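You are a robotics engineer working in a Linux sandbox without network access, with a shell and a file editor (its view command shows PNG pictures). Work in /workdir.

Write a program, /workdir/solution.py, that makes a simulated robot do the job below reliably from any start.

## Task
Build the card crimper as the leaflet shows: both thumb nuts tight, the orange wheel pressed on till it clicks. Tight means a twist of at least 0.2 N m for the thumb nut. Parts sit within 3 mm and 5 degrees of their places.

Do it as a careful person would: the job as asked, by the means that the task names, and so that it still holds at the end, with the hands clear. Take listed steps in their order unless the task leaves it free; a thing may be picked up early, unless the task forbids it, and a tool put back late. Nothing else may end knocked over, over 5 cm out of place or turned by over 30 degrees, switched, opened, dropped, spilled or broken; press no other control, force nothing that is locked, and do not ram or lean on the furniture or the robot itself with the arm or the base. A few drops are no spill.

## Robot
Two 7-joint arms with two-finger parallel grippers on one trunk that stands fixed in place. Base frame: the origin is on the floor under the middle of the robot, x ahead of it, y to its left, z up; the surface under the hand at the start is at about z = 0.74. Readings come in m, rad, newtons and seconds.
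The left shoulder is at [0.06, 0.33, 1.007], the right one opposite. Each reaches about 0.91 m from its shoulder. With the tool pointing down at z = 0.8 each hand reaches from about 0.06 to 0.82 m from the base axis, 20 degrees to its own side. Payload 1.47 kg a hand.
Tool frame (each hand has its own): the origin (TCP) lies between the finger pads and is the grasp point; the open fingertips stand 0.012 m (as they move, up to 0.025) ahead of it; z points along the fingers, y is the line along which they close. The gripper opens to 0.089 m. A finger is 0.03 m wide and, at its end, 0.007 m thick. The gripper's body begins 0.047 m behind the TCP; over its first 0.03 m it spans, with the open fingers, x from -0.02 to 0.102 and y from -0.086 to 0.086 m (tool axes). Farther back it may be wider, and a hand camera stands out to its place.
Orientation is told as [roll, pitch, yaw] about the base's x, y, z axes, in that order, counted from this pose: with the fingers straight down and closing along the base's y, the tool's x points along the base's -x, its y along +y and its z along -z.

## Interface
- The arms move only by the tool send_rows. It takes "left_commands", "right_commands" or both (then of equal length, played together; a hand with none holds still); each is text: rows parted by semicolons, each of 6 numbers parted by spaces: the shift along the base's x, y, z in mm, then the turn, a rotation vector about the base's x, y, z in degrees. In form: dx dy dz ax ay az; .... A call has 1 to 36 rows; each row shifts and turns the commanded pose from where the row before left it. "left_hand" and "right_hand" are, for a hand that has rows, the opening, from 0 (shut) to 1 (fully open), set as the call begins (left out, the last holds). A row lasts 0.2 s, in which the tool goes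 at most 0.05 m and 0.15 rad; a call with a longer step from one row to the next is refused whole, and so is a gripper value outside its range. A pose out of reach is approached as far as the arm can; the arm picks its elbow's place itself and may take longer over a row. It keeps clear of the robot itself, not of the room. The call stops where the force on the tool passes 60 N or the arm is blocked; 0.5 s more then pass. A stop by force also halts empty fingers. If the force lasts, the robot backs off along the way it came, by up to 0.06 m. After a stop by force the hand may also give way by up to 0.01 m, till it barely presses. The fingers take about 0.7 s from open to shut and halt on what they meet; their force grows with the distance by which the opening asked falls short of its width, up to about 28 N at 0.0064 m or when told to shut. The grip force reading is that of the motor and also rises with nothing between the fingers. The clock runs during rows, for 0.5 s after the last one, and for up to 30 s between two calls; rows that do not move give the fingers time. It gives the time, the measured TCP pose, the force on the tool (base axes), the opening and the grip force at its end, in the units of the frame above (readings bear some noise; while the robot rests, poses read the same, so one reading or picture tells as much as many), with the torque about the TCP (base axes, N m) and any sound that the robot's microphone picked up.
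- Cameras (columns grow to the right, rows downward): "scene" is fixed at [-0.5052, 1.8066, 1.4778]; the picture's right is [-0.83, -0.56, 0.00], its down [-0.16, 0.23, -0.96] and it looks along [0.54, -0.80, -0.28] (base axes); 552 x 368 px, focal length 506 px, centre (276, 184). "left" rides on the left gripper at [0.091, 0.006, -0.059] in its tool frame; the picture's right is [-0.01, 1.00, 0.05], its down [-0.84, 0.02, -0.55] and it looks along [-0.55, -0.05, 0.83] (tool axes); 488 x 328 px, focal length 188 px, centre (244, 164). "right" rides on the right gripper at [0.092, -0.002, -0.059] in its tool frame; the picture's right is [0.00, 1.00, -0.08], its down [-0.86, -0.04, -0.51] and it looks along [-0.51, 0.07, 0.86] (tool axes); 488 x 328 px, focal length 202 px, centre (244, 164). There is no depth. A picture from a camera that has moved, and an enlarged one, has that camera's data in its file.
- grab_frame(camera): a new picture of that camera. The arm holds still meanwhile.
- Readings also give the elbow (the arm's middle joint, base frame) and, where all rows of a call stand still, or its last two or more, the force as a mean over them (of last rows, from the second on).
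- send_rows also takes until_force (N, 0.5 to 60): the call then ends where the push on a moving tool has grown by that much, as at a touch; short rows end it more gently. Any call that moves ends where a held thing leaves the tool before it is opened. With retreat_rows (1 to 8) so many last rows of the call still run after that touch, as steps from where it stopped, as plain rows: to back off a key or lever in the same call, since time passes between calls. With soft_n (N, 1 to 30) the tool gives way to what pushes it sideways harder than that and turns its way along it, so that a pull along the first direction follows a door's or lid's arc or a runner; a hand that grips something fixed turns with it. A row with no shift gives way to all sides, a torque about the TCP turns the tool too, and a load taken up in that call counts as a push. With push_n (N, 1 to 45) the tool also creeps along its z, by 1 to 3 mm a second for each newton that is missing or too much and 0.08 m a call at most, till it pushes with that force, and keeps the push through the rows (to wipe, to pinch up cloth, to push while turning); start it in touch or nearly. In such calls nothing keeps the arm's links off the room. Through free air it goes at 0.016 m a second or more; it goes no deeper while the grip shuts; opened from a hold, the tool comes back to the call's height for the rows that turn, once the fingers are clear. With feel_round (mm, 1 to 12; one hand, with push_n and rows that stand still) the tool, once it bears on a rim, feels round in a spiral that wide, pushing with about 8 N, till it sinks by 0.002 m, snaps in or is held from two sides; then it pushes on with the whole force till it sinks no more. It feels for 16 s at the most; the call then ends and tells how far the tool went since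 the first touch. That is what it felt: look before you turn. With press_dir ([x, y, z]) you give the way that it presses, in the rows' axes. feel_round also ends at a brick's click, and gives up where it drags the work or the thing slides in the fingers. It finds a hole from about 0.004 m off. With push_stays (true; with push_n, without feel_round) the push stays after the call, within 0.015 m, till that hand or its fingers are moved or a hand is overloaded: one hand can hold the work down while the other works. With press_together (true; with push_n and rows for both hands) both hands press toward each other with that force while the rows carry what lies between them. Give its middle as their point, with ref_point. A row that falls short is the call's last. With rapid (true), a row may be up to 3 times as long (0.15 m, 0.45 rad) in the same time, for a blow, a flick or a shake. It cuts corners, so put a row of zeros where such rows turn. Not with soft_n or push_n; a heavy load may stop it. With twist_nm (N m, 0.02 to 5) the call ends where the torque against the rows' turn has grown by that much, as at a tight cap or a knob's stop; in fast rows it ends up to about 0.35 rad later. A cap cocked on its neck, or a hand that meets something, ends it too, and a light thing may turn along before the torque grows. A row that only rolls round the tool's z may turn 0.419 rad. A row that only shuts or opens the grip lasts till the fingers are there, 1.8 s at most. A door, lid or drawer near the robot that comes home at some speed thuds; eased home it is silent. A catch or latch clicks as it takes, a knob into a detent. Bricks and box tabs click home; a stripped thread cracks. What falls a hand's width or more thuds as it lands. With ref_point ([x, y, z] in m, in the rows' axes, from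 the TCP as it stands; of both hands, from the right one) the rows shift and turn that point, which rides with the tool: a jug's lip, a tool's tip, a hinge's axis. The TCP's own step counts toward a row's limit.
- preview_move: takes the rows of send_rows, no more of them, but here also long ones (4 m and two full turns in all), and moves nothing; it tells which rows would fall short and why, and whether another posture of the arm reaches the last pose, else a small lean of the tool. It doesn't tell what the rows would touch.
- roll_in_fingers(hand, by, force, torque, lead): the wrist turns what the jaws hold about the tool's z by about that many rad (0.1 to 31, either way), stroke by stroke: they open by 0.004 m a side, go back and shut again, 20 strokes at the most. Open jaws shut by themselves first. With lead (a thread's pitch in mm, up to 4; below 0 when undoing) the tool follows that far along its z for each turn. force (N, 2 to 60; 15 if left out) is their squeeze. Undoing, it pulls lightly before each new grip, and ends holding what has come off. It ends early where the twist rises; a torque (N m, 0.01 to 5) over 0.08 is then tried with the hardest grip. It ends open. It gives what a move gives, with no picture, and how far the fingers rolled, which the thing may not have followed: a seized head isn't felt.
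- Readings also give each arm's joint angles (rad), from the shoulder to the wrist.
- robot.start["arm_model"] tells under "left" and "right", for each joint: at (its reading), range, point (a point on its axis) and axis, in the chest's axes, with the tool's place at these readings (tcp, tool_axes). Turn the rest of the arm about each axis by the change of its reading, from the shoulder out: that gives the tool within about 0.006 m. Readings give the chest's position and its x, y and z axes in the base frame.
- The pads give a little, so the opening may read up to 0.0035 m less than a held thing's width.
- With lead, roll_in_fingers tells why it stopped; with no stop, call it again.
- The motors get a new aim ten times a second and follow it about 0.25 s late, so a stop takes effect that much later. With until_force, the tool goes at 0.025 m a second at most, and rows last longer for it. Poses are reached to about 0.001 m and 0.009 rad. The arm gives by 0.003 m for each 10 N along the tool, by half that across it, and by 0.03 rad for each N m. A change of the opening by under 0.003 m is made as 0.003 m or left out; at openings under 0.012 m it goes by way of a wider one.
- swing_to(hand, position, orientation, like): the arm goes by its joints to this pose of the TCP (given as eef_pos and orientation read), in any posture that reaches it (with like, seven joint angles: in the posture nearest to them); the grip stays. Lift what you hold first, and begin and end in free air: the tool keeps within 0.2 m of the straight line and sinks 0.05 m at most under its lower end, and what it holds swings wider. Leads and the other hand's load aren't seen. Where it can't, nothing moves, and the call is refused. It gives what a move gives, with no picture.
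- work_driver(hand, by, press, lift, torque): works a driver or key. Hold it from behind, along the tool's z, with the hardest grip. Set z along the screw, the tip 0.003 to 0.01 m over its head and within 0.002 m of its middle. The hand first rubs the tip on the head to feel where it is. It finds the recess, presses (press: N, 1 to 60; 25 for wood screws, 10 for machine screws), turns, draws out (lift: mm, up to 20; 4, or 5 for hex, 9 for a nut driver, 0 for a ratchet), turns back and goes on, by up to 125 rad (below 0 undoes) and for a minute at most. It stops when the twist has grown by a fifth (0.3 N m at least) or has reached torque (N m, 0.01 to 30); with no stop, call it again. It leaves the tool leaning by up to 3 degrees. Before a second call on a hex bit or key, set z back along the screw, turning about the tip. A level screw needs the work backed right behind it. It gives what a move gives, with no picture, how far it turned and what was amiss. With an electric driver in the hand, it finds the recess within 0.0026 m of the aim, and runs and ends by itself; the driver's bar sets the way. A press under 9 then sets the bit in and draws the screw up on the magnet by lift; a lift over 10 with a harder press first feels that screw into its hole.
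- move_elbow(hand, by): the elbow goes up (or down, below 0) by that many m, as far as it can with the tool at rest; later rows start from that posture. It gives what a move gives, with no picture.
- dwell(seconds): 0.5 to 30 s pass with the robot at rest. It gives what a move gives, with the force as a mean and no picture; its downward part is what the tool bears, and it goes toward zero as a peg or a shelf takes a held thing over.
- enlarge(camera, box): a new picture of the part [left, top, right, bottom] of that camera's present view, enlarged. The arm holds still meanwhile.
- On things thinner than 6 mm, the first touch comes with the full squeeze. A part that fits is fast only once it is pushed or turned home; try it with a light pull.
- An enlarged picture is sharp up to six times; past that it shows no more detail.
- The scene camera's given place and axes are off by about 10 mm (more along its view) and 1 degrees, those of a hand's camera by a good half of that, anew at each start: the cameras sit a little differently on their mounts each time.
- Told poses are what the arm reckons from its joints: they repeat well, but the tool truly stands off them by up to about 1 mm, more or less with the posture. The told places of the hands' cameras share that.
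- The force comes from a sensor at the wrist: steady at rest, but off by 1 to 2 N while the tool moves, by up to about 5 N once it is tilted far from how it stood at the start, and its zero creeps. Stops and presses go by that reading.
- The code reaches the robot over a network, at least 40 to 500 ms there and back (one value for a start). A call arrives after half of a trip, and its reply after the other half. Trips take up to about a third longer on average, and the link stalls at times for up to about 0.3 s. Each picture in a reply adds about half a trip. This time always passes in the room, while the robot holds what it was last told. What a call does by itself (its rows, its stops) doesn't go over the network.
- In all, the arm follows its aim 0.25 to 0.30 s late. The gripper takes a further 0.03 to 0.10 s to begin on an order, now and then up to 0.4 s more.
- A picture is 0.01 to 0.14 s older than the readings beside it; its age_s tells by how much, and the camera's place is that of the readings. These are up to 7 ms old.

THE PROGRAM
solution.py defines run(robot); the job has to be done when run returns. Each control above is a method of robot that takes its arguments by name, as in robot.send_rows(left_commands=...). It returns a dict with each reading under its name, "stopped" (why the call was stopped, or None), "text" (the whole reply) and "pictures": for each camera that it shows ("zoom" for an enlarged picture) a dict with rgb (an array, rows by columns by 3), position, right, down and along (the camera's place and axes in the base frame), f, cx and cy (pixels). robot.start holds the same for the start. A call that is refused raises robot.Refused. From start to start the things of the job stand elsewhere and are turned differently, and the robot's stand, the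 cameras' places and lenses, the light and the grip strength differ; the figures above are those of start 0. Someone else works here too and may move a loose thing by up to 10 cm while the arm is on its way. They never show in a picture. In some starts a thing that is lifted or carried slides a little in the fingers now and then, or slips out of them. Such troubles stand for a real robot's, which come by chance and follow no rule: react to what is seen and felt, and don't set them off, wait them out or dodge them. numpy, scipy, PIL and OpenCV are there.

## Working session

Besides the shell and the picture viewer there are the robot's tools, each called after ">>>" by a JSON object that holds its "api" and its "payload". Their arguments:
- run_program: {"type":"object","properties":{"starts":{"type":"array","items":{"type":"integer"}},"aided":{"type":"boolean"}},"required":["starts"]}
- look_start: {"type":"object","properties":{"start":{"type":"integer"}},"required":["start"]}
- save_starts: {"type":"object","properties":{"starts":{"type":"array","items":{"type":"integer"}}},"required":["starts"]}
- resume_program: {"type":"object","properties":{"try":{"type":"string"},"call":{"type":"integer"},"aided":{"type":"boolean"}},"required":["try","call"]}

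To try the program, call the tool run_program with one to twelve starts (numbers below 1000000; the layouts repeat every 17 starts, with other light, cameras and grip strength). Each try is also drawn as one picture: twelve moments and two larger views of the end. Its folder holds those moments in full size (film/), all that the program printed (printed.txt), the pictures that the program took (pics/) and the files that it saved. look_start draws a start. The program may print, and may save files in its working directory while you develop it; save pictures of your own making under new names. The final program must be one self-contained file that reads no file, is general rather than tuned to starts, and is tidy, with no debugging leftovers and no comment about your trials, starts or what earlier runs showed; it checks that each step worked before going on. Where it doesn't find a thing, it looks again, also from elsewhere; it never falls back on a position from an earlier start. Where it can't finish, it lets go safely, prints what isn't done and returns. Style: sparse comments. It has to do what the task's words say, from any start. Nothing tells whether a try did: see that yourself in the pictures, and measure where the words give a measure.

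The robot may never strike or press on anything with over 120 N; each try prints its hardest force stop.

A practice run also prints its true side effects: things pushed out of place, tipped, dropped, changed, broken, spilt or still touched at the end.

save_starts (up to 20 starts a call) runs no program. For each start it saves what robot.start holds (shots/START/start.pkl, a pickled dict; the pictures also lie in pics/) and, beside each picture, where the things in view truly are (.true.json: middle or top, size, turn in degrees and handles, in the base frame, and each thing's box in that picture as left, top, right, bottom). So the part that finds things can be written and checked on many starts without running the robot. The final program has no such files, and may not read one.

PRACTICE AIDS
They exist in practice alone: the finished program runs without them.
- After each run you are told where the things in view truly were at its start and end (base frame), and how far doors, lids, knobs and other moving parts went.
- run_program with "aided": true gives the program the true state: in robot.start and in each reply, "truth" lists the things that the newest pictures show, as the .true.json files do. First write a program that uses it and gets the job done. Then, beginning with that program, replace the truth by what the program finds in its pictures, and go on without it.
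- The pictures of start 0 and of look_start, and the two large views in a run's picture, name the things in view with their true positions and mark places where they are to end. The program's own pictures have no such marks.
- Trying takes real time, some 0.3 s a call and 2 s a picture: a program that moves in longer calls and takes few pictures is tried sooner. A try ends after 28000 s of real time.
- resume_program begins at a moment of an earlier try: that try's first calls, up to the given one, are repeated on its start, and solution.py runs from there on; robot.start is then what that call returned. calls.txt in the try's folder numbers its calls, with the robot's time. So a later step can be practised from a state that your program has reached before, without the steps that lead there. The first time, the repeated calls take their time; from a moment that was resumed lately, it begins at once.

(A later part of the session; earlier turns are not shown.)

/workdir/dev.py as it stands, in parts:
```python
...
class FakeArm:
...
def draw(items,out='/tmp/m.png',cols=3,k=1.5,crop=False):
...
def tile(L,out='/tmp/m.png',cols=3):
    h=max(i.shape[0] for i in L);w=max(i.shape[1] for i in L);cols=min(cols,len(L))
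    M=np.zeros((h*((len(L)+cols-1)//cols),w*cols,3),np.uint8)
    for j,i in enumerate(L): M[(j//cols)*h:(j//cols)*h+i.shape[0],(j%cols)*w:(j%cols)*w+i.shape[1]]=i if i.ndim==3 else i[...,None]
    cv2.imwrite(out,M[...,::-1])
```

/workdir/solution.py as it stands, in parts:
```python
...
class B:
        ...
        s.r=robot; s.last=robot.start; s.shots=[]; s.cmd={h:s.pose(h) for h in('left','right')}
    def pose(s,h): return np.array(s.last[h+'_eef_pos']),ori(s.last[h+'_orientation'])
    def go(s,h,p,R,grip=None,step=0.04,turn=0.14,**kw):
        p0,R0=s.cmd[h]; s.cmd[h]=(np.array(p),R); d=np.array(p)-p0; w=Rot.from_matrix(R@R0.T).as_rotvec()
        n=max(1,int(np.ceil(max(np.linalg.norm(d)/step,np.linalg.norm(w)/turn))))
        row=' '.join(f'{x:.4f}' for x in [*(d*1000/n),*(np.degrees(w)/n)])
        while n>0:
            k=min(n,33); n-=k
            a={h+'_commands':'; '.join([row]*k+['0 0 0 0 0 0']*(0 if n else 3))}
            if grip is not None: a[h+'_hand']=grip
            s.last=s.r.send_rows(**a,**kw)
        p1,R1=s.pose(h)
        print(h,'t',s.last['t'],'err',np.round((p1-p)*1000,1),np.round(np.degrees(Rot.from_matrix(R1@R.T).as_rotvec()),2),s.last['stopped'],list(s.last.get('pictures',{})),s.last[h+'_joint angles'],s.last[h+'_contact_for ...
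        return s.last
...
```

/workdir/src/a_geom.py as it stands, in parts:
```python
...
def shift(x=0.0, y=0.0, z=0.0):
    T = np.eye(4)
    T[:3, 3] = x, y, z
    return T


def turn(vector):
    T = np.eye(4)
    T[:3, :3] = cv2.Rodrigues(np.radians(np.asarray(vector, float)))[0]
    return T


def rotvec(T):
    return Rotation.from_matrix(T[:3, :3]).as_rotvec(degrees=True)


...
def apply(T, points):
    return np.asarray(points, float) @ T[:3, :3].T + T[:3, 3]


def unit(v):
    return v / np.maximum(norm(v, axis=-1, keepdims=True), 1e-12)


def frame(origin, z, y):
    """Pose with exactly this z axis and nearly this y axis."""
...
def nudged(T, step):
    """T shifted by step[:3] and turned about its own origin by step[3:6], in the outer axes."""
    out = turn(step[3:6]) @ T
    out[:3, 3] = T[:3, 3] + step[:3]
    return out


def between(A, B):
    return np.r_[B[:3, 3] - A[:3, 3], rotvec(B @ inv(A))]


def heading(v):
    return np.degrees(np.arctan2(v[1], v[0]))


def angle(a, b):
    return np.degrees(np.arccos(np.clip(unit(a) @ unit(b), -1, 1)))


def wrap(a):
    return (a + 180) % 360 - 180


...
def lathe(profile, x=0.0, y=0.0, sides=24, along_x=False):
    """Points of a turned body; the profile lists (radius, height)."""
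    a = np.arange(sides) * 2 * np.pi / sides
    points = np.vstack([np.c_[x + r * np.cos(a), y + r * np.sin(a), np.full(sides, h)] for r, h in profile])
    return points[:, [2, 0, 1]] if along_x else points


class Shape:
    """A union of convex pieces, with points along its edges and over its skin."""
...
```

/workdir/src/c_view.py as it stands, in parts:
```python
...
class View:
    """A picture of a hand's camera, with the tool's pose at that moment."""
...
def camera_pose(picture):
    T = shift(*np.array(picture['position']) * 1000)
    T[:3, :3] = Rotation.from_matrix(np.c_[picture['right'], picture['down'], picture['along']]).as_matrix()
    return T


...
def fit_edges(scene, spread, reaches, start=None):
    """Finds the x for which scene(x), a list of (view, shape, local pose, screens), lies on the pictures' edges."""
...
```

View /tmp/m.png

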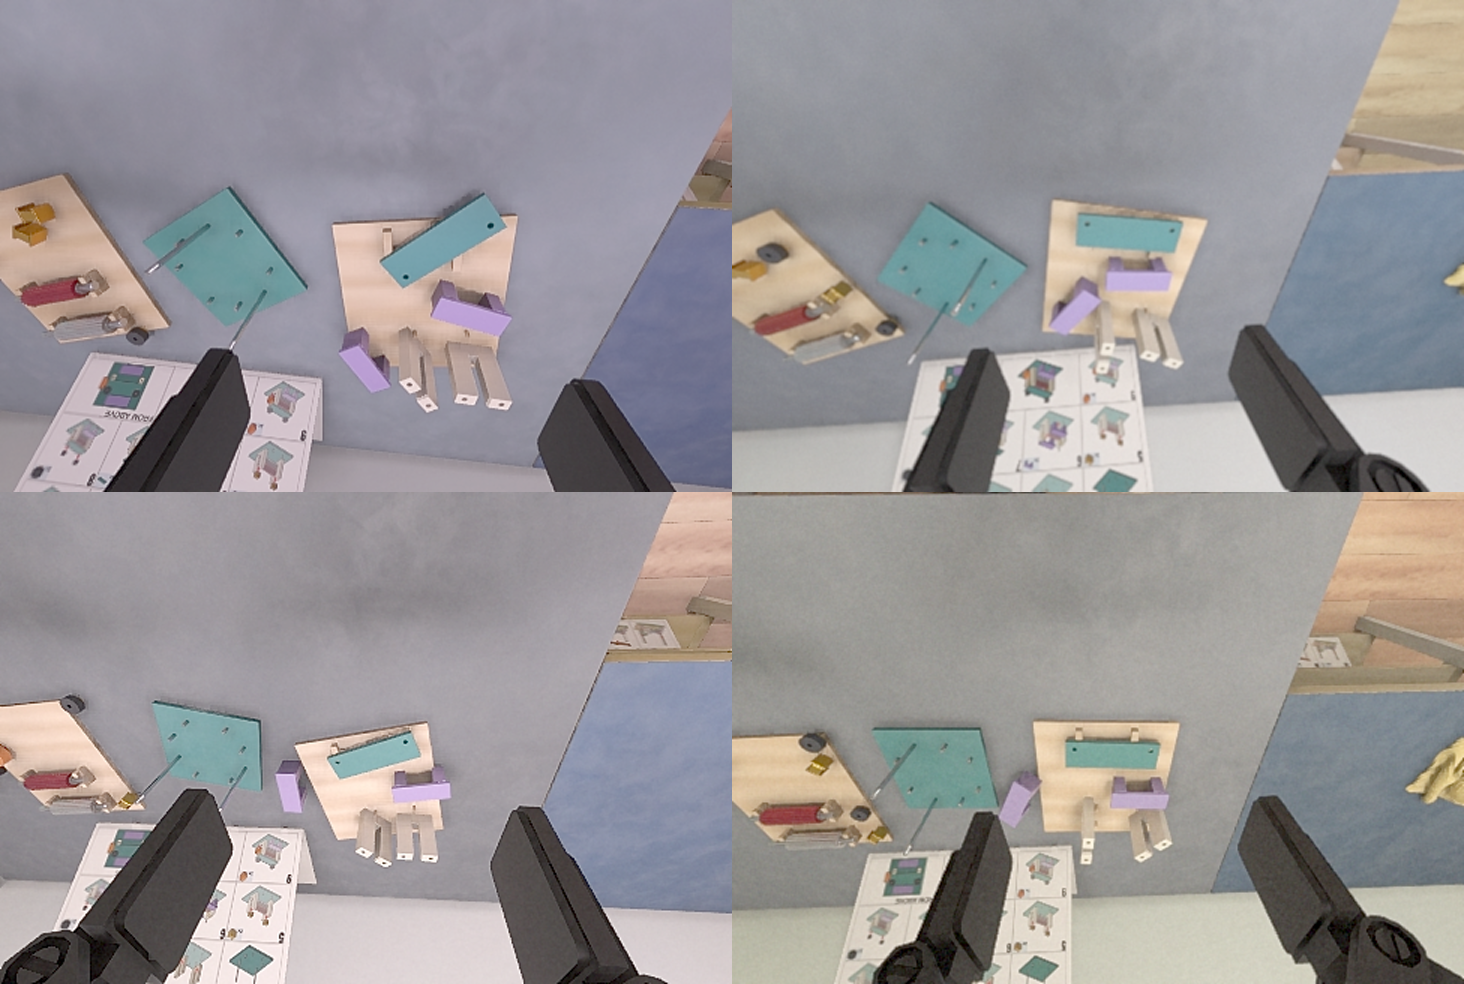

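```bash
cd /workdir; cat > src/e_arm.py <<'E'
# ---------------------------------------------------------------- arms

DOWN = np.diag([-1.0, 1.0, -1.0, 1.0])
OPEN = 88.9


def upright_tool(position, yaw):
    return shift(*position) @ turn(yaw * Z) @ DOWN


def lean_and_yaw(tool):
    axis = -tool[:3, 2]
    lean = unit(np.cross(Z, axis)) * angle(Z, axis)
    return lean, heading((turn(-lean) @ tool @ DOWN)[:3, 0])


def glide(start, goal, stride, swing=5.0, laps=0, eased=False):
    """Poses from start to goal, one for each row."""
    (lean0, yaw0), (lean1, yaw1) = lean_and_yaw(start), lean_and_yaw(goal)
    way, spin = goal[:3, 3] - start[:3, 3], wrap(yaw1 - yaw0) + 360 * laps
    count = int(max(norm(way) / stride, (abs(spin) + norm(lean1 - lean0)) / swing)) + 1
    pace = np.r_[0.3, 0.65, np.ones(count - 1), 0.65, 0.3] if eased and count > 1 else np.ones(count)
    return [shift(*start[:3, 3] + t * way) @ turn(lean0 + t * (lean1 - lean0)) @ turn((yaw0 + t * spin) * Z) @ DOWN
            for t in np.cumsum(pace) / pace.sum()]


class Arm:
    def __init__(self, robot, side, readings):
        self.robot, self.side, self.readings = robot, side, readings
        self.sign = 1 if side == 'left' else -1
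        model = robot.start['arm_model'][side]
        chest = shift(*np.array(readings['chest position']) * 1000)
        self.points, self.axes = apply(chest, np.array(model['point']) * 1000), unit(np.array(model['axis']))
        self.zero, self.limits = np.array(model['at']), np.array(model['range'])
        self.tcp = chest @ frame(np.array(model['tcp']) * 1000, model['tool_axes'][2], model['tool_axes'][1])
        self.aim = self.pose
        self.told_mount = inv(self.pose) @ camera_pose(robot.start['pictures'][side])
        self.mount = self.told_mount

    def read(self, name):
        return np.array(self.readings[f'{self.side}_{name}'], float)

    @property
    def pose(self):
        T = shift(*self.read('eef_pos') * 1000)
        T[:3, :3] = Rotation.from_euler('xyz', self.read('orientation')).as_matrix()
        return T @ DOWN

    @property
    def gap(self):
        return float(self.read('finger_gap')) * 1000

    @property
    def joints(self):
        return self.read('joint angles')

    def call(self, control, **arguments):
        reply = getattr(self.robot, control)(**arguments)
        self.readings.update(reply)
        return reply

    def chain(self, joints):
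        T, points, axes = np.eye(4), [], []
        for point, axis, change in zip(self.points, self.axes, np.degrees(joints - self.zero)):
            points.append(apply(T, point))
            axes.append(T[:3, :3] @ axis)
            hinge = turn(axis * change)
            hinge[:3, 3] = point - hinge[:3, :3] @ point
            T = T @ hinge
        return T @ self.tcp, np.array(points), np.array(axes)

    def solve(self, goal, joints, rounds):
        """Joint angles near the given ones that reach the goal with the elbow up, and what is left of the way."""
        for _ in range(rounds):
            tool, points, axes = self.chain(joints)
            miss = between(tool, goal) * np.repeat([1 / 300, np.pi / 180], 3)
            J = np.c_[np.cross(axes, tool[:3, 3] - points) / 300, axes].T
            back = J.T @ inv(J @ J.T + 1e-3 * np.eye(6))
            rise = np.r_[np.cross(axes[:3], points[3] - points[:3])[:, 2] / 300, np.zeros(4)]
            step = back @ (miss - J @ rise) + rise
            joints = joints + step / max(1.0, norm(step) / 0.6)
            joints[:6] = np.clip(joints[:6], self.limits[:6, 0] + 0.1, self.limits[:6, 1] - 0.1)
            joints[3] = max(joints[3], 0.6)
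        return joints, norm(between(self.chain(joints)[0], goal))

    def foresee(self, goal, start=None, joints=None):
        """The better way round to the goal: laps, the joints there, and the wrist's room in rad (below 0: no reach)."""
        start, joints = (self.aim, self.joints) if start is None else (start, joints)
        for pose in glide(start, goal, 120, 30):
            joints = self.solve(pose, joints, 1)[0]
        joints, miss = self.solve(goal, joints, 6)
        laps = int(np.round(joints[6] / (2 * np.pi)))
        joints[6] -= 2 * np.pi * laps
        return -laps * self.sign, joints, self.limits[6, 1] - abs(joints[6]) if miss < 3 else -miss

    def send(self, poses, gap=None, rest=0, **options):
        """Plays the poses as rows. Returns why they were stopped, or None."""
        poses = list(poses)
        poses += [poses[-1] if poses else self.aim] * rest
        if gap is not None:
            options[f'{self.side}_hand'] = float(np.clip(gap / OPEN, 0, 1))
        for first in range(0, len(poses), 36):
            batch = [self.aim] + poses[first:first + 36]
            rows = '; '.join(' '.join(f'{v:.4f}' for v in between(a, b)) for a, b in zip(batch, batch[1:]))
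            stopped = self.call('send_rows', **{f'{self.side}_commands': rows}, **options)['stopped']
            miss = between(self.pose, batch[-1])
            if stopped or norm(miss[:3]) > 15 or norm(miss[3:]) > 5:
                self.aim = self.pose
                return stopped or 'fell short'
            self.aim = batch[-1]
        return None

    def move(self, goal, stride=35.0, rest=0, **options):
        laps = self.foresee(goal)[0] if norm(rotvec(goal @ inv(self.aim))) > 20 else 0
        return self.send(glide(self.aim, goal, stride, 8.0, laps, eased=True), rest=rest, **options)

    def grip(self, gap, rest=4):
        self.send([], gap, rest)

    def look(self, points=None, limit=4.0):
        """A picture, enlarged round these points."""
        if points is None:
            return View(self.robot.grab_frame(camera=self.side)['pictures'][self.side], self)
        full = self.robot.start['pictures'][self.side]
        size = np.array(full['rgb'].shape[1::-1], float)
        local = apply(inv(self.pose @ self.mount), points)
        pixels = np.clip(local[:, :2] / np.maximum(local[:, 2:], 1) * full['f'] + [full['cx'], full['cy']], 0, size)
        extent = np.ceil(size * np.clip(((np.ptp(pixels, axis=0) + 12) / size).max(), 1 / limit, 1))
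        if extent[0] > 0.93 * size[0]:
            return self.look()
        corner = np.clip(np.round((pixels.min(0) + pixels.max(0) - extent) / 2), 0, size - extent)
        reply = self.robot.enlarge(camera=self.side, box=[int(v) for v in (*corner, *corner + extent)])
        return View(reply['pictures']['zoom'], self)


E
cat > src/x_log.py <<'E'
import pickle, time, sys
np.set_printoptions(precision=2, suppress=True, linewidth=200)
class Logged:
    def __init__(s, robot, verbose=False):
        s.r=robot; s.start=robot.start; s.Refused=robot.Refused; s.n=0; s.log=[]; s.tag=''; s.last=dict(robot.start); s.verbose=verbose
    def __getattr__(s, name):
        def f(**a):
            r=getattr(s.r,name)(**a); s.n+=1
            s.last.update({k:v for k,v in r.items() if k!='pictures'})
            s.log.append(dict(n=s.n,name=name,args=a,tag=s.tag,reply=r,read={k:v for k,v in s.last.items() if k not in('pictures','text','arm_model')}))
            extra=[l for l in r['text'].split('\n') if not l.startswith(('left_','right_','chest','t:','taken')) and 'joints allow' not in l and 'times; it has' not in l]
            if extra: print(f'   [{s.n}]',name,' | '.join(extra)[:400])
            return r
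        return f
    def save(s): pickle.dump(dict(start=s.start,log=s.log),open('log.pkl','wb'))
E
cat > t1.py <<'E'
def run(robot):
    robot=Logged(robot); R=dict(robot.start)
    try: test(robot,Arm(robot,'left',R),Arm(robot,'right',R))
    finally: robot.save()
def st(a,t=''): print(a.robot.n,t,a.side,a.readings['t'],between(a.aim,a.pose),a.joints,a.read('contact_force'),a.read('moment'),round(a.gap,1))
def viewpose(c,yaw,dist,ang,pitch=0):
    T=turn(yaw*Z)@turn(pitch*Y)@DOWN; a=np.radians(ang)
    return shift(*(c-apply(T,np.array([91,0,-59])+dist*np.array([-np.sin(a),0,np.cos(a)]))))@T
def test(robot,L,R):
    T={}
    for t in robot.start['truth']: T.setdefault(t['name'],[]).append(t)
    b=T['crimper base'][0]; s=b['size'][0]/.16
    B=shift(b['centre'][0]*1000,b['centre'][1]*1000,b['foot_top_z'][0]*1000)@turn(b['yaw']*Z)
    c=B[:3,3]+30*Z; pts=apply(B,np.vstack([box(85,80,(0,10)),box(60,(20,25),(0,125))])*s)
    for a in (R,L):
        a.move(upright_tool([400,a.sign*330,1000],a.sign*60)); st(a)
    for a in (R,L):
        robot.tag='base'
        for yaw,d,an,p in [(0,240,25,0),(60,250,30,15),(120,230,20,0),(180,260,25,-10),(30,300,40,20)]:
            g=viewpose(c,yaw*a.sign,d,an,p); print(a.foresee(g))
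            a.move(g,rest=3); st(a); a.look(pts)
        names=[('slotted cheek',1),('feed table',1),('top bar',0)] if a is L else [('long drive roller',0),('red roller',0),('bearing block',0),('bearing block',1),('thumb nut',0),('hand wheel',0)]
        for n,i in names:
            robot.tag=n+str(i); cc=np.array(T[n][i]['centre'])*1000; r=max(T[n][i]['size'])*550
            for yaw in (30,120):
                a.move(viewpose(cc,yaw*a.sign,250 if a is L else 190,38 if a is L else 48),rest=3); st(a); a.look(cc+box(r,r,r/2),6)
        robot.tag='finger'
        a.move(upright_tool([350,a.sign*250,900],a.sign*100),rest=3)
        for gap in (88.9,50,15):
            a.grip(gap,5); a.look(apply(a.pose,box(18,gap/2+10,(-15,28))))
        a.move(upright_tool([400,a.sign*330,1000],a.sign*60),gap=OPEN); st(a)
    robot.tag='gripper'
    R.move(upright_tool([380,-60,850],-30),gap=32)
    L.move(shift(380,120,1000)@turn(-90*Z)@turn(-30*Y)@DOWN,rest=3); st(L); L.look()
    R.move(upright_tool([380,-60,850],-270),rest=3); L.look()
    R.move(upright_tool([380,-60,850],-180),rest=3); L.look()
    L.move(upright_tool([400,330,1000],-60)); st(L)
    R.move(upright_tool([380,-60,950],-90),rest=3)
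    G=B@upright_tool([55*s,0,200],0)
    R.move(G,rest=3,gap=70); st(R)
    for k in range(4):
        R.move(shift(0.3,0,0)@R.aim,rest=3); st(R,'x')
    for k in range(4):
        R.move(shift(-0.3,0,0)@R.aim,rest=3); st(R,'-x')
    G=B@upright_tool([0,-54*s,200],-90)
    R.move(G,rest=3,gap=80); st(R)
    for k in range(4):
        R.move(shift(0,0,-40)@R.aim,rest=3); st(R,'z')
    G=B@upright_tool([0,-54*s,10*s+22],-90)
    R.move(G,until_force=8); st(R)
    R.grip(0); st(R)
    for k in range(1,9):
        R.move(B@turn(8*k*Z)@inv(B)@G); st(R,'turn')
    R.grip(80); R.move(shift(0,0,150)@R.aim); R.look()
E
cat src/[a-w]_*.py src/x_log.py t1.py > solution.py
```

```text
(no output)
```

>>> {"api": "run_program", "payload": {"starts": [14], "aided": true}}

```text
start 14: the program ran to its end; ended at 258 s after 112 calls; force stops 0; side effects: none; picture: runs/008_start14/film.png
truly, at the start (base frame, m): crimper base middle [0.592, -0.013, 0.8], turned -137.0 degrees; slotted cheek middle [0.715, 0.331, 0.793], turned 63.0 degrees; bearing block middle [0.541, -0.183, 0.765], turned -21.0 degrees; feed table middle [0.749, 0.097, 0.764], turned -64.0 degrees; slotted cheek middle [0.699, 0.244, 0.793], turned -146.0 degrees; bearing block middle [0.645, -0.152, 0.755], turned -173.0 degrees; feed table middle [0.643, 0.305, 0.772], turned -106.0 degrees; long drive roller middle [0.721, -0.281, 0.772], turned -3.0 degrees; red roller middle [0.662, -0.27, 0.772], turned 177.0 degrees; top bar middle [0.563, 0.303, 0.768], turned -108.0 degrees; thumb nut middle [0.72, -0.146, 0.753], turned -84.0 degrees; thumb nut middle [0.56, -0.299, 0.762], turned 46.0 degrees; hand wheel middle [0.585, -0.352, 0.765], turned -133.0 degrees; roller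 board middle [0.644, -0.269, 0.76], turned -93.0 degrees; peg board middle [0.637, 0.279, 0.755], turned -108.0 degrees
truly, at the end (base frame, m): crimper base middle [0.589, -0.025, 0.8], turned -81.0 degrees; slotted cheek middle [0.715, 0.331, 0.793], turned 63.0 degrees; bearing block middle [0.541, -0.183, 0.765], turned -21.0 degrees; feed table middle [0.749, 0.097, 0.764], turned -64.0 degrees; slotted cheek middle [0.699, 0.244, 0.793], turned -146.0 degrees; bearing block middle [0.645, -0.152, 0.755], turned -173.0 degrees; feed table middle [0.643, 0.305, 0.772], turned -106.0 degrees; long drive roller middle [0.721, -0.281, 0.772], turned -3.0 degrees; red roller middle [0.662, -0.27, 0.772], turned 177.0 degrees; top bar middle [0.563, 0.303, 0.768], turned -108.0 degrees; thumb nut middle [0.72, -0.146, 0.753], turned -84.0 degrees; thumb nut middle [0.56, -0.299, 0.762], turned 46.0 degrees; hand wheel middle [0.585, -0.352, 0.765], turned -133.0 degrees; roller board middle [0.644, -0.269, 0.76], turned -93.0 degrees; peg board middle [0.637, 0.279, 0.755], turned -108.0 degrees; crimper leaflet middle [0.934, 0.05, 0.878], turned -94.0 degrees
.43  1.73] [ 1.41  0.66 -1.19  1.64  0.65  1.29 -0.68] [ 0.2 -0.3  0.2] [0.04 0.04 0.01] 69.7
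93 -x right 219.7 [-4.09 -5.7  -0.9   0.7   0.43  1.73] [ 1.42  0.65 -1.19  1.65  0.64  1.29 -0.68] [ 0.1 -0.1  0.1] [0.02 0.01 0.01] 69.7
94 -x right 221.3 [-3.69 -5.7  -0.9   0.7   0.43  1.73] [ 1.42  0.65 -1.19  1.65  0.64  1.29 -0.68] [ 0.2 -0.1  0.1] [0.01 0.02 0.01] 69.7
95  right 225.8 [-4.33 -5.63 -0.3   0.15 -0.65  1.59] [ 1.45  0.92 -1.34  1.43  0.9   1.46  0.92] [ 0.  -0.1  0.1] [ 0.01 -0.01  0.01] 80.5
96 z right 228.2 [-4.13 -5.33 -0.9   0.15 -0.65  1.7 ] [ 1.46  0.97 -1.31  1.49  0.94  1.39  0.89] [ 0.3 -0.1  0.5] [0.02 0.04 0.  ] 80.5
97 z right 230.7 [-4.33 -5.43 -0.6   0.15 -0.65  1.7 ] [ 1.46  1.   -1.26  1.54  0.98  1.32  0.87] [0.2 0.  0.3] [-0.01  0.03  0.01] 80.5
98 z right 233.1 [-4.03 -5.43 -0.6   0.15 -0.65  1.7 ] [ 1.45  1.06 -1.22  1.57  1.04  1.26  0.85] [ 0.5 -0.1  0.3] [0.01 0.07 0.01] 80.5
99 z right 235.6 [-4.23 -5.73 -0.7   0.15 -0.65  1.7 ] [ 1.43  1.1  -1.16  1.58  1.07  1.19  0.83] [ 0.4 -0.2  0.5] [0.03 0.06 0.01] 80.5
100  right 236.8 [-3.93 -5.53 -0.85  0.15 -0.65  1.7 ] [ 1.43  1.13 -1.16  1.58  1.1   1.19  0.82] [ 0.3 -0.1  0.1] [0.03 0.05 0.01] 80.5
101  right 238.8 [-4.03 -4.43  1.85  0.51 -0.78  1.53] [ 1.43  1.12 -1.16  1.58  1.1   1.19  0.83] [-2.   1.6  5.4] [-0.07  0.68 -0.01] 61.2
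102 turn right 239.9 [-4.08 -4.13  1.55  0.54 -0.43  0.92] [ 1.44  1.1  -1.15  1.61  1.09  1.17  0.69] [-0.2  2.8  5.4] [-0.5   0.23 -0.21] 61.2
103 turn right 241.8 [-4.68 -4.93  1.25  0.19 -0.24  1.12] [ 1.45  1.07 -1.14  1.65  1.06  1.15  0.54] [1.8 3.  4.9] [-0.63  0.89  0.03] 61.2
104 turn right 243.7 [-4.52 -4.92  1.45  0.26 -0.11  0.91] [ 1.46  1.06 -1.14  1.67  1.06  1.14  0.39] [-1.9  2.3  7.5] [-0.82  0.88 -0.42] 60.8
105 turn right 245.5 [-4.65 -5.23  1.45  0.28 -0.07  1.1 ] [ 1.46  1.03 -1.13  1.7   1.04  1.12  0.24] [-1.8  0.9  5.2] [-0.08  0.   -0.23] 60.8
106 turn right 246.5 [-4.42 -4.09  1.55  0.4  -0.05  0.89] [ 1.45  1.01 -1.11  1.72  1.02  1.1   0.1 ] [-2.   3.2  7.8] [-0.63  0.54 -0.4 ] 60.8
107 turn right 248.4 [-4.76 -4.73  1.55  0.4  -0.1   0.87] [ 1.45  1.   -1.11  1.75  1.02  1.09 -0.06] [-1.9  2.8  6.5] [-0.59  0.39 -0.38] 60.5
108 turn right 250.2 [-4.26 -5.19  1.65  0.57  0.09  0.89] [ 1.44  0.97 -1.09  1.76  1.    1.07 -0.2 ] [-3.1  0.8  7. ] [ 0.11  0.07 -0.11] 60.5
109 turn right 252.1 [-4.93 -5.1   1.85  0.64  0.08  0.51] [ 1.42  0.95 -1.07  1.78  0.98  1.05 -0.34] [-1.2  2.3  6.2] [-0.64  0.15 -0.38] 60.5
```

```bash
cd /workdir; d=$(ls -d runs/* | tail -1); echo $d; cut -c1-250 $d/printed.txt | head -64; ls $d/pics | grep png | tr '\n' ' '
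```

```text
runs/008_start14
1  right 2.9 [-0.1   0.2   0.3  -0.04 -0.16  0.18] [ 0.79 -0.6  -0.64  2.37 -0.36  1.29 -1.76] [-0.2  0.4  0.1] [-0.04 -0.02  0.  ] 88.7
2  left 6.0 [ 0.4   0.7  -0.6  -0.1   0.06 -0.01] [ 0.26 -0.47 -0.22  2.39 -0.1   1.22 -2.  ] [-0.1 -0.2  0.1] [ 0.02 -0.02  0.  ] 88.7
(0, array([ 0.79,  0.52, -0.32,  1.45,  0.17,  1.19, -2.7 ]), np.float64(0.3582016313615388))
3  right 10.2 [-0.27 -0.4  -0.01 -0.11  0.29  0.11] [ 0.96  0.58 -0.57  1.44  0.32  1.23 -2.78] [0.  0.1 0.2] [-0.01 -0.01  0.  ] 88.7
(0, array([ 0.62,  0.57, -0.26,  1.37,  0.42,  1.27, -1.84]), np.float64(1.218432709406969))
5  right 14.7 [ 0.64 -0.04  0.06  0.06  0.03  0.01] [ 0.87  0.65 -0.64  1.35  0.64  1.36 -1.95] [-0.1 -0.2 -0.1] [ 0.03 -0.01 -0.01] 88.7
(0, array([ 0.82,  0.53, -0.39,  1.46,  0.21,  1.19, -0.64]), np.float64(2.4103839567004854))
7  right 19.2 [ 0.77 -0.22  0.07 -0.06 -0.1   0.19] [ 1.18  0.69 -0.93  1.44  0.56  1.29 -0.84] [-0.1  0.1  0.1] [-0.01 -0.01 -0.01] 88.7
(0, array([ 0.55,  1.07, -0.34,  0.6 ,  0.37,  1.79,  0.42]), np.float64(-58.72179427323057))
9  right 23.7 [-2.67 -3.3   0.32  0.8  -0.42  1.27] [ 0.61  1.13 -0.76  0.41  0.75  1.86  0.32] [-0.1  0.1  0.1] [-0.03 -0.03  0.  ] 88.7
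(0, array([ 0.54,  0.64, -0.1 ,  1.13,  0.35,  1.57, -2.2 ]), np.float64(0.8496337326552892))
11  right 30.4 [-2.22 -2.44 -0.64 -0.25  0.33  1.26] [ 0.74  0.69 -0.45  1.11  0.54  1.65 -2.32] [ 0.2 -0.2 -0.1] [ 0.03  0.03 -0.01] 88.7
13  right 34.9 [-2.53 -2.8  -0.33 -0.66  0.7   1.41] [ 0.56  0.73 -0.6   1.49  0.43  1.06 -2.77] [-0.1  0.   0.2] [ 0.   -0.02 -0.01] 88.7
15  right 39.8 [-2.4  -2.87 -0.63  0.74  0.5   1.29] [ 0.49  1.07 -0.77  0.96  0.7   1.33 -1.21] [ 0.1 -0.1  0.2] [0.02 0.01 0.  ] 88.7
17  right 44.7 [-2.13 -3.3  -0.03 -0.56  0.51  1.3 ] [ 0.71  0.55 -0.65  1.8   0.39  0.94 -2.75] [0.1 0.  0.3] [ 0.    0.   -0.01] 88.7
19  right 49.5 [-2.5  -3.87 -0.63  0.65  0.69  1.28] [ 0.72  0.88 -0.84  1.4   0.69  1.18 -1.28] [0.  0.1 0.2] [-0.02  0.   -0.01] 88.7
21  right 54.4 [-2.83 -4.2   0.67 -0.91  0.84  1.18] [ 1.11  0.26 -0.75  2.21  0.25  0.77 -2.45] [ 0.1 -0.1  0.1] [0.02 0.01 0.  ] 88.7
23  right 59.3 [-3.   -4.17  0.27  0.73  0.84  1.4 ] [ 1.18  0.61 -0.94  1.9   0.62  0.96 -1.13] [-0.1  0.1  0.1] [-0.03 -0.02  0.01] 88.7
25  right 64.3 [-3.03 -4.4   0.17 -0.84  0.73  1.3 ] [ 0.87  0.61 -0.6   1.74  0.4   0.93 -2.54] [0.  0.  0.2] [-0.01 -0.01  0.  ] 88.7
27  right 69.2 [-3.5  -4.87  0.47  0.55  0.74  1.28] [ 0.86  0.92 -0.8   1.34  0.68  1.17 -1.08] [ 0.   0.1 -0.2] [-0.02  0.    0.  ] 88.7
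29  right 74.1 [-3.53 -5.1  -0.93 -0.81  0.66  1.18] [ 0.7   0.85 -0.56  1.33  0.45  1.1  -2.55] [0.  0.1 0. ] [-0.03 -0.01  0.  ] 88.7
31  right 79.0 [-3.7  -5.67 -0.33  0.78  0.81  1.4 ] [ 0.49  1.26 -0.66  0.56  0.64  1.44 -0.92] [ 0.1 -0.1 -0.1] [0.02 0.01 0.  ] 88.7
33  right 83.9 [-3.73 -4.9  -1.43 -0.56  0.64  1.24] [ 0.75  0.31 -0.78  2.17  0.3   0.78 -2.85] [ 0.3 -0.1  0.2] [0.   0.03 0.  ] 88.7
35  right 88.8 [-3.6  -5.57 -0.13  0.78  0.81  1.34] [ 0.82  0.64 -0.93  1.85  0.63  0.99 -1.46] [-0.1 -0.1  0.2] [ 0.01 -0.02  0.  ] 88.7
44  right 103.4 [-3.9  -6.2  -0.3  -0.06  0.89  1.39] [ 2.42  0.57 -2.57  2.38  0.3   1.29 -2.43] [-0.2  0.1  0.3] [-0.02 -0.04  0.  ] 88.4
(0, array([ 0.57,  0.56,  0.01,  1.37, -0.01,  1.21, -2.56]), np.float64(0.4992057688915592))
45  left 107.8 [ 0.33  0.5  -0.81  0.06  0.23  0.23] [ 0.55  0.56  0.05  1.36 -0.03  1.22 -2.54] [-0.1 -0.3  0.3] [ 0.04 -0.02 -0.01] 88.7
(0, array([ 0.48,  0.6 , -0.02,  1.31,  0.29,  1.26, -1.72]), np.float64(1.3342356638940995))
47  left 112.3 [-0.36 -0.36 -1.04 -0.01  0.01 -0.01] [ 0.51  0.6  -0.06  1.31  0.31  1.26 -1.73] [-0.3 -0.3  0.4] [ 0.07 -0.05  0.01] 88.7
(0, array([ 0.68,  0.56, -0.16,  1.38,  0.09,  1.21, -0.53]), np.float64(2.5206472725757036))
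49  left 116.8 [ 0.27  0.62 -0.03  0.1   0.06 -0.08] [ 0.77  0.57 -0.28  1.38  0.16  1.22 -0.58] [-0.2 -0.4 -0.1] [ 0.05 -0.05 -0.01] 88.7
(0, array([ 0.53,  1.  , -0.12,  0.6 ,  0.19,  1.8 ,  0.49]), np.float64(-45.54601942553698))
   [51] send_rows left hand out of reach, approached as far as the arm can: row 10 (row 10: the arm is stretched; short by 0.005 m and 0.07 rad)
51  left 120.2 [ 0.  0.  0.  0.  0. -0.] [ 0.57  1.11 -0.29  0.39  0.33  1.79  0.3 ] [-0.5  0.3 -0.7] [-0.04 -0.05  0.  ] 88.7
(0, array([ 0.45,  0.71,  0.09,  1.03,  0.24,  1.58, -2.11]), np.float64(0.949203713158314))
53  left 126.7 [-0.12  0.64  0.06  0.2  -0.02 -0.15] [ 0.39  0.72  0.21  1.02  0.16  1.58 -2.07] [-0.2 -0.2  0.1] [ 0.06 -0.03  0.01] 88.7
55  left 130.8 [ 0.19 -0.14  0.1  -0.1  -0.06 -0.32] [ 0.17  0.46  0.04  1.53 -0.02  1.15 -2.42] [-0.4 -0.2  0.2] [ 0.03 -0.08 -0.01] 88.7
57  left 135.8 [ 0.84 -0.31 -0.    0.    0.   -0.19] [ 0.29  0.89 -0.18  0.84  0.14  1.43 -0.9 ] [-0.2 -0.3  0. ] [ 0.03 -0.03  0.  ] 88.7
59  left 140.7 [ 0.39 -0.44  0.3  -0.1  -0.06 -0.21] [ 0.11  0.26 -0.    1.88  0.    1.   -2.52] [-0.3 -0.3  0.2] [ 0.04 -0.06  0.  ] 88.7
61  left 145.7 [ 1.24 -0.01 -0.   -0.21  0.14 -0.31] [ 0.29  0.57 -0.23  1.43  0.14  1.16 -1.  ] [-0.2 -0.4 -0.1] [ 0.06 -0.04  0.  ] 88.7
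63  left 150.5 [ 0.79 -0.74  0.5   0.06 -0.1  -0.09] [ 0.18  0.02 -0.05  2.21  0.    0.92 -2.49] [ 0.  -0.5  0.1] [ 0.08 -0.01 -0.01] 88.7
65  left 155.5 [ 1.14 -0.81 -0.1  -0.06  0.1  -0.19] [ 0.26  0.3  -0.12  1.84  0.04  1.   -0.93] [-0.3 -0.4  0.4] [ 0.06 -0.05  0.  ] 88.7
74  left 169.8 [ 0.6  -0.7   0.   -0.12 -0.2  -0.3 ] [ 0.44 -0.5  -0.37  2.38 -0.18  1.23 -1.93] [-0.5 -0.3  0.2] [ 0.04 -0.08  0.  ] 88.7
77  left 182.2 [ 1.4  -1.2   0.3   0.09 -0.2  -0.13] [ 0.03 -0.47  0.26  2.47  0.71  1.09  1.51] [-0.5 -0.4  0.2] [ 0.1  -0.06  0.06] 88.7
84  left 200.1 [ 1.5  -1.5   0.2  -0.31 -0.04 -0.22] [-0.33 -0.48  0.28  2.38  0.14  1.23  1.97] [-0.2 -0.4  0.2] [ 0.06 -0.06  0.  ] 88.7
86  right 208.0 [-3.79 -4.7  -0.9   0.7   0.43  1.73] [ 1.42  0.65 -1.19  1.64  0.65  1.29 -0.68] [ 0.2 -0.3  0.1] [0.05 0.03 0.01] 69.7
87 x right 209.7 [-4.09 -4.8  -0.9   0.7   0.43  1.73] [ 1.42  0.65 -1.19  1.64  0.64  1.29 -0.68] [ 0.2 -0.3  0.1] [0.04 0.03 0.01] 69.7
88 x right 211.4 [-4.39 -4.8  -0.9   0.7   0.43  1.73] [ 1.42  0.65 -1.19  1.64  0.64  1.29 -0.68] [ 0.2 -0.3  0.1] [0.04 0.03 0.01] 69.7
89 x right 213.0 [-3.69 -5.3  -0.9   0.7   0.43  1.73] [ 1.41  0.66 -1.19  1.64  0.65  1.29 -0.68] [ 0.3 -0.2  0.3] [0.03 0.04 0.01] 69.7
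90 x right 214.7 [-3.99 -5.3  -0.9   0.7   0.43  1.73] [ 1.41  0.66 -1.19  1.64  0.65  1.29 -0.68] [ 0.3 -0.3  0.2] [0.05 0.04 0.01] 69.7
91 -x right 216.3 [-3.69 -5.3  -0.9   0.7   0.43  1.73] [ 1.41  0.66 -1.19  1.64  0.65  1.29 -0.68] [ 0.2 -0.3  0.3] [0.04 0.04 0.01] 69.7
92 -x right 218.0 [-3.39 -5.3  -0.9   0.7   0.43  1.73] [ 1.41  0.66 -1.19  1.64  0.65  1.29 -0.68] [ 0.2 -0.3  0.2] [0.04 0.04 0.01] 69.7
93 -x right 219.7 [-4.09 -5.7  -0.9   0.7   0.43  1.73] [ 1.42  0.65 -1.19  1.65  0.64  1.29 -0.68] [ 0.1 -0.1  0.1] [0.02 0.01 0.01] 69.7
94 -x right 221.3 [-3.69 -5.7  -0.9   0.7   0.43  1.73] [ 1.42  0.65 -1.19  1.65  0.64  1.29 -0.68] [ 0.2 -0.1  0.1] [0.01 0.02 0.01] 69.7
95  right 225.8 [-4.33 -5.63 -0.3   0.15 -0.65  1.59] [ 1.45  0.92 -1.34  1.43  0.9   1.46  0.92] [ 0.  -0.1  0.1] [ 0.01 -0.01  0.01] 80.5
96 z right 228.2 [-4.13 -5.33 -0.9   0.15 -0.65  1.7 ] [ 1.46  0.97 -1.31  1.49  0.94  1.39  0.89] [ 0.3 -0.1  0.5] [0.02 0.04 0.  ] 80.5
97 z right 230.7 [-4.33 -5.43 -0.6   0.15 -0.65  1.7 ] [ 1.46  1.   -1.26  1.54  0.98  1.32  0.87] [0.2 0.  0.3] [-0.01  0.03  0.01] 80.5
98 z right 233.1 [-4.03 -5.43 -0.6   0.15 -0.65  1.7 ] [ 1.45  1.06 -1.22  1.57  1.04  1.26  0.85] [ 0.5 -0.1  0.3] [0.01 0.07 0.01] 80.5
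99 z right 235.6 [-4.23 -5.73 -0.7   0.15 -0.65  1.7 ] [ 1.43  1.1  -1.16  1.58  1.07  1.19  0.83] [ 0.4 -0.2  0.5] [0.03 0.06 0.01] 80.5
100  right 236.8 [-3.93 -5.53 -0.85  0.15 -0.65  1.7 ] [ 1.43  1.13 -1.16  1.58  1.1   1.19  0.82] [ 0.3 -0.1  0.1] [0.03 0.05 0.01] 80.5
101  right 238.8 [-4.03 -4.43  1.85  0.51 -0.78  1.53] [ 1.43  1.12 -1.16  1.58  1.1   1.19  0.83] [-2.   1.6  5.4] [-0.07  0.68 -0.01] 61.2
102 turn right 239.9 [-4.08 -4.13  1.55  0.54 -0.43  0.92] [ 1.44  1.1  -1.15  1.61  1.09  1.17  0.69] [-0.2  2.8  5.4] [-0.5   0.23 -0.21] 61.2
103 turn right 241.8 [-4.68 -4.93  1.25  0.19 -0.24  1.12] [ 1.45  1.07 -1.14  1.65  1.06  1.15  0.54] [1.8 3.  4.9] [-0.63  0.89  0.03] 61.2
104 turn right 243.7 [-4.52 -4.92  1.45  0.26 -0.11  0.91] [ 1.46  1.06 -1.14  1.67  1.06  1.14  0.39] [-1.9  2.3  7.5] [-0.82  0.88 -0.42] 60.8
000_left.png 000_right.png 000_scene.png 005_zoom.png 008_zoom.png 010_zoom.png 013_zoom.png 016_zoom.png 018_zoom.png 021_zoom.png 023_zoom.png 026_zoom.png 029_zoom.png 031_zoom.png 034_zoom.png 037_zoom.png 039_zoom.png 042_zoom.png 045_zoom.png 047_zoom.png 052_zoom.png 054_zoom.png 057_zoom.png 061_zoom.png 063_zoom.png 066_zoom.png 068_zoom.png 071_zoom.png 073_zoom.png 076_zoom.png 078_zoom.png 081_zoom.png 083_zoom.png 086_zoom.png 089_zoom.png 092_zoom.png 094_zoom.png 100_left.png 104_left.png 107_left.png 141_right.png 
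```

```bash
cd /workdir; cat >> dev.py <<'E'
def load(d):
    D=pickle.load(open(glob.glob(f'/workdir/runs/{d}*/log.pkl')[0],'rb')); st=D['start']
    arms={h:FakeArm(st,h) for h in('left','right','scene')}; V=[]
    for e in D['log']:
        if e['name'] in('enlarge','grab_frame'):
            h=e['args']['camera']; arms[h].gap=e['read'].get(h+'_finger_gap',0)*1000
            v=View(list(e['reply']['pictures'].values())[0],arms[h]); v.tag=e['tag']; v.n=e['n']; v.truth=e['reply'].get('truth'); V.append(v)
    return D,arms,V
def gam(i,g=0.7): return (255*(i/255.)**g).astype(np.uint8)
E
cat > an1.py <<'E'
from dev import *
D,arms,V=load('008')
for h,n0 in(('left',52),('right',10)):
  for dec in (4,2,1):
    p=None;out=[]
    for e in D['log'][n0:100]:
        if e['name']=='send_rows' and h+'_commands' in e['args']:
            m=np.array(e['reply'][h+'_eef_pos'])*1000
            if p is None: p=m; continue
            rows=np.array([[float(x) for x in r.split()] for r in e['args'][h+'_commands'].split(';')])
            p=p+rows[:,:3].round(dec).sum(0); out.append(m-p)
    print(h,dec,np.array(out)[-1],np.std(out,0))
print([ (e['n'],e['reply']['right_joint angles']) for e in D['log'][85:94]])
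tile([gam(v.rgb,0.5) for v in V if v.tag in('finger','gripper')],cols=3)
E
python3 an1.py
```

```text
left 4 [ 1.62 -2.13  0.14] [0.37 0.43 0.24]
left 2 [ 1.63 -2.06  0.17] [0.38 0.45 0.24]
left 1 [ 0.6 -0.4 -0. ] [0.22 0.25 0.26]
right 4 [-1.72 -3.09 -0.21] [0.56 0.77 0.52]
right 2 [-2.01 -2.96 -0.04] [0.65 0.73 0.49]
right 1 [ 0.4 -0.4 -0.1] [0.23 0.28 0.4 ]
[(86, [1.419, 0.654, -1.194, 1.644, 0.646, 1.292, -0.675]), (87, [1.419, 0.654, -1.194, 1.644, 0.644, 1.292, -0.675]), (88, [1.419, 0.654, -1.194, 1.644, 0.644, 1.292, -0.675]), (89, [1.414, 0.656, -1.192, 1.641, 0.646, 1.292, -0.677]), (90, [1.414, 0.656, -1.192, 1.641, 0.646, 1.293, -0.677]), (91, [1.414, 0.656, -1.192, 1.641, 0.646, 1.292, -0.677]), (92, [1.414, 0.656, -1.192, 1.641, 0.646, 1.293, -0.677]), (93, [1.417, 0.654, -1.194, 1.646, 0.644, 1.29, -0.677]), (94, [1.417, 0.654, -1.194, 1.646, 0.644, 1.29, -0.677])]
```

View /tmp/m.png

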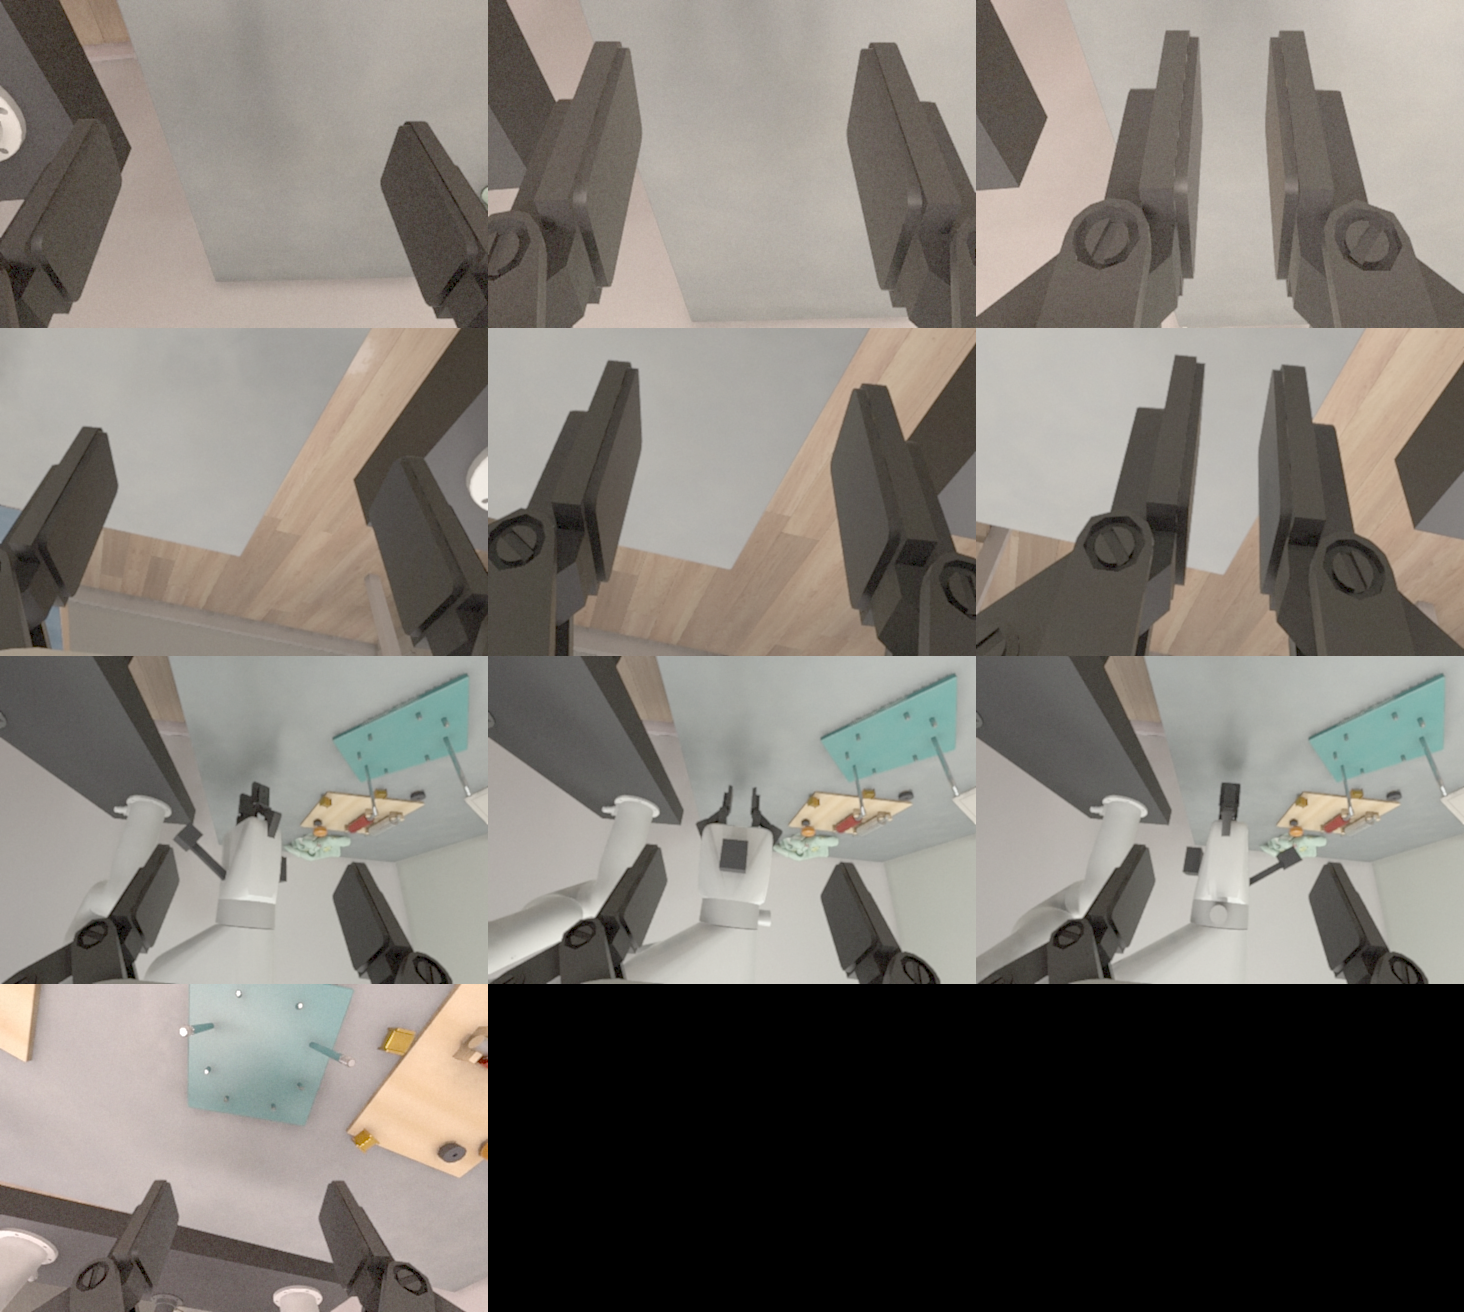

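```bash
cd /workdir; cat > fit3.py <<'E'
from dev import *
from functools import lru_cache
D,arms,V=load('008')
D0=dict(hx=79.5,hy=74.5,h=10,rx=55,ry=22,rr=2.85,top=118,py=22,ph=24,fx=30,fy=54,fh=20,pr=2.85,tip=2.5,tr=1.6,
  w=16,t=6,p=2,e=0,pw=15,pe=1,L=40,rw=5,rt=11,re=17,g=0)
def base(d):
    P=[box(d['hx'],d['hy'],(0.5,d['h']-.4))]
    for a in(-1,1):
        P.append(lathe([(d['rr'],d['h']),(d['rr'],d['top']-1),(d['rr']-.8,d['top'])],a*d['rx'],d['ry']))
        P.append(lathe([(d['pr'],d['h']),(d['pr'],d['ph']-d['tip']),(d['tr'],d['ph'])],a*d['rx'],-d['py']))
        for b in(-1,1): P.append(lathe([(d['pr'],d['h']),(d['pr'],d['fh']-d['tip']),(d['tr'],d['fh'])],a*d['fx'],b*d['fy']))
    return Shape(P,step=3)
def finger(d): return Shape([box(d['w'],(d['p'],d['t']),(-d['L'],d['e'])),box(d['pw'],(d['g'],d['p']),(1-d['L'],d['e']-d['pe'])),box(d['rw'],(d['t'],d['rt']),(-30,-d['re']))],step=1)
def tip(gap): return np.sqrt(55**2-(gap/2-9)**2)-29.9
def fposes(gap): return [turn(a*Z)@shift(0,gap/2,tip(gap)) for a in(0,180)]
T0=shift(592,-13,745.3)@turn(-137*Z)
bv=[v for v in V if v.tag=='base']; fv=[v for v in V if v.tag=='finger']
bk=['top','ph','fh','fx','fy','py','hx','hy']; fk=['w','t','p','e','pw','pe','rt','re','g']
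@lru_cache(50)
def mb(d): return base({**D0,**{k:D0[k]+e for k,e in zip(bk,d)}})
@lru_cache(50)
def mf(d): return finger({**D0,**{k:D0[k]+e for k,e in zip(fk,d)}})
def scene(x,F=True):
    s=0.925+x[18]/100
    T=nudged(T0,x[:6])@np.diag([s,s,s,1]); M={'right':nudged(arms['right'].told_mount,x[6:12]),'left':nudged(arms['left'].told_mount,x[12:18])}
    sh=mb(tuple(x[19:19+len(bk)])); f=mf(tuple(x[19+len(bk):]))
    return [(v,sh,inv(v.tool@M[v.arm.side])@T,[]) for v in bv]+[(v,f,inv(M[v.arm.side])@P,[]) for v in fv for P in fposes(v.gap) if F]
sp=[3,3,3,0,0,1]+[8,8,8,.6,.6,.6]*2+[1]
x=fit_edges(lambda x:scene(x,False),sp+[0]*len(bk+fk),[20,16,12,8,6,4,3,2,2]); print(x[:19])
x=fit_edges(scene,sp+[0]*len(bk+fk),[12,8,6,4,3,2,2],x); print(x[:19])
x=fit_edges(scene,sp+[1]*len(bk+fk),[4,3,2,2,2],x); print(x[:19])
print({k:round(D0[k]+e,2) for k,e in zip(bk+fk,x[19:].tolist())})
pickle.dump(x[:19],open('/tmp/x14.pkl','wb'))
it=scene(x); draw(it[:2]+it[10:16]+it[18:20],k=1.3)
E
python3 fit3.py
```

```text
[ 0.39 -0.5  -0.4   0.    0.    0.35 -3.11 -2.94 -2.04 -0.22  0.83 -0.2  -1.32 -2.28 -4.09 -0.05 -0.01  0.02  0.52]
[ 0.31 -0.5  -0.66  0.    0.    0.36 -3.2  -3.07 -1.37 -0.25  0.81 -0.2  -1.23 -2.5  -2.95 -0.1  -0.1  -0.01  0.34]
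[ 0.33 -0.49  0.57  0.    0.    0.28 -2.99 -3.07 -1.33 -0.26  0.69 -0.2  -1.01 -2.43 -2.84 -0.12 -0.25  0.05  0.65]
{'top': 116.43, 'ph': 25.02, 'fh': 20.8, 'fx': 30.07, 'fy': 53.14, 'py': 22.09, 'hx': 78.74, 'hy': 73.83, 'w': 15.93, 't': 6.3, 'p': 2.07, 'e': -0.61, 'pw': 14.5, 'pe': 0.98, 'rt': 11.19, 're': 17.05, 'g': 0.13}
```

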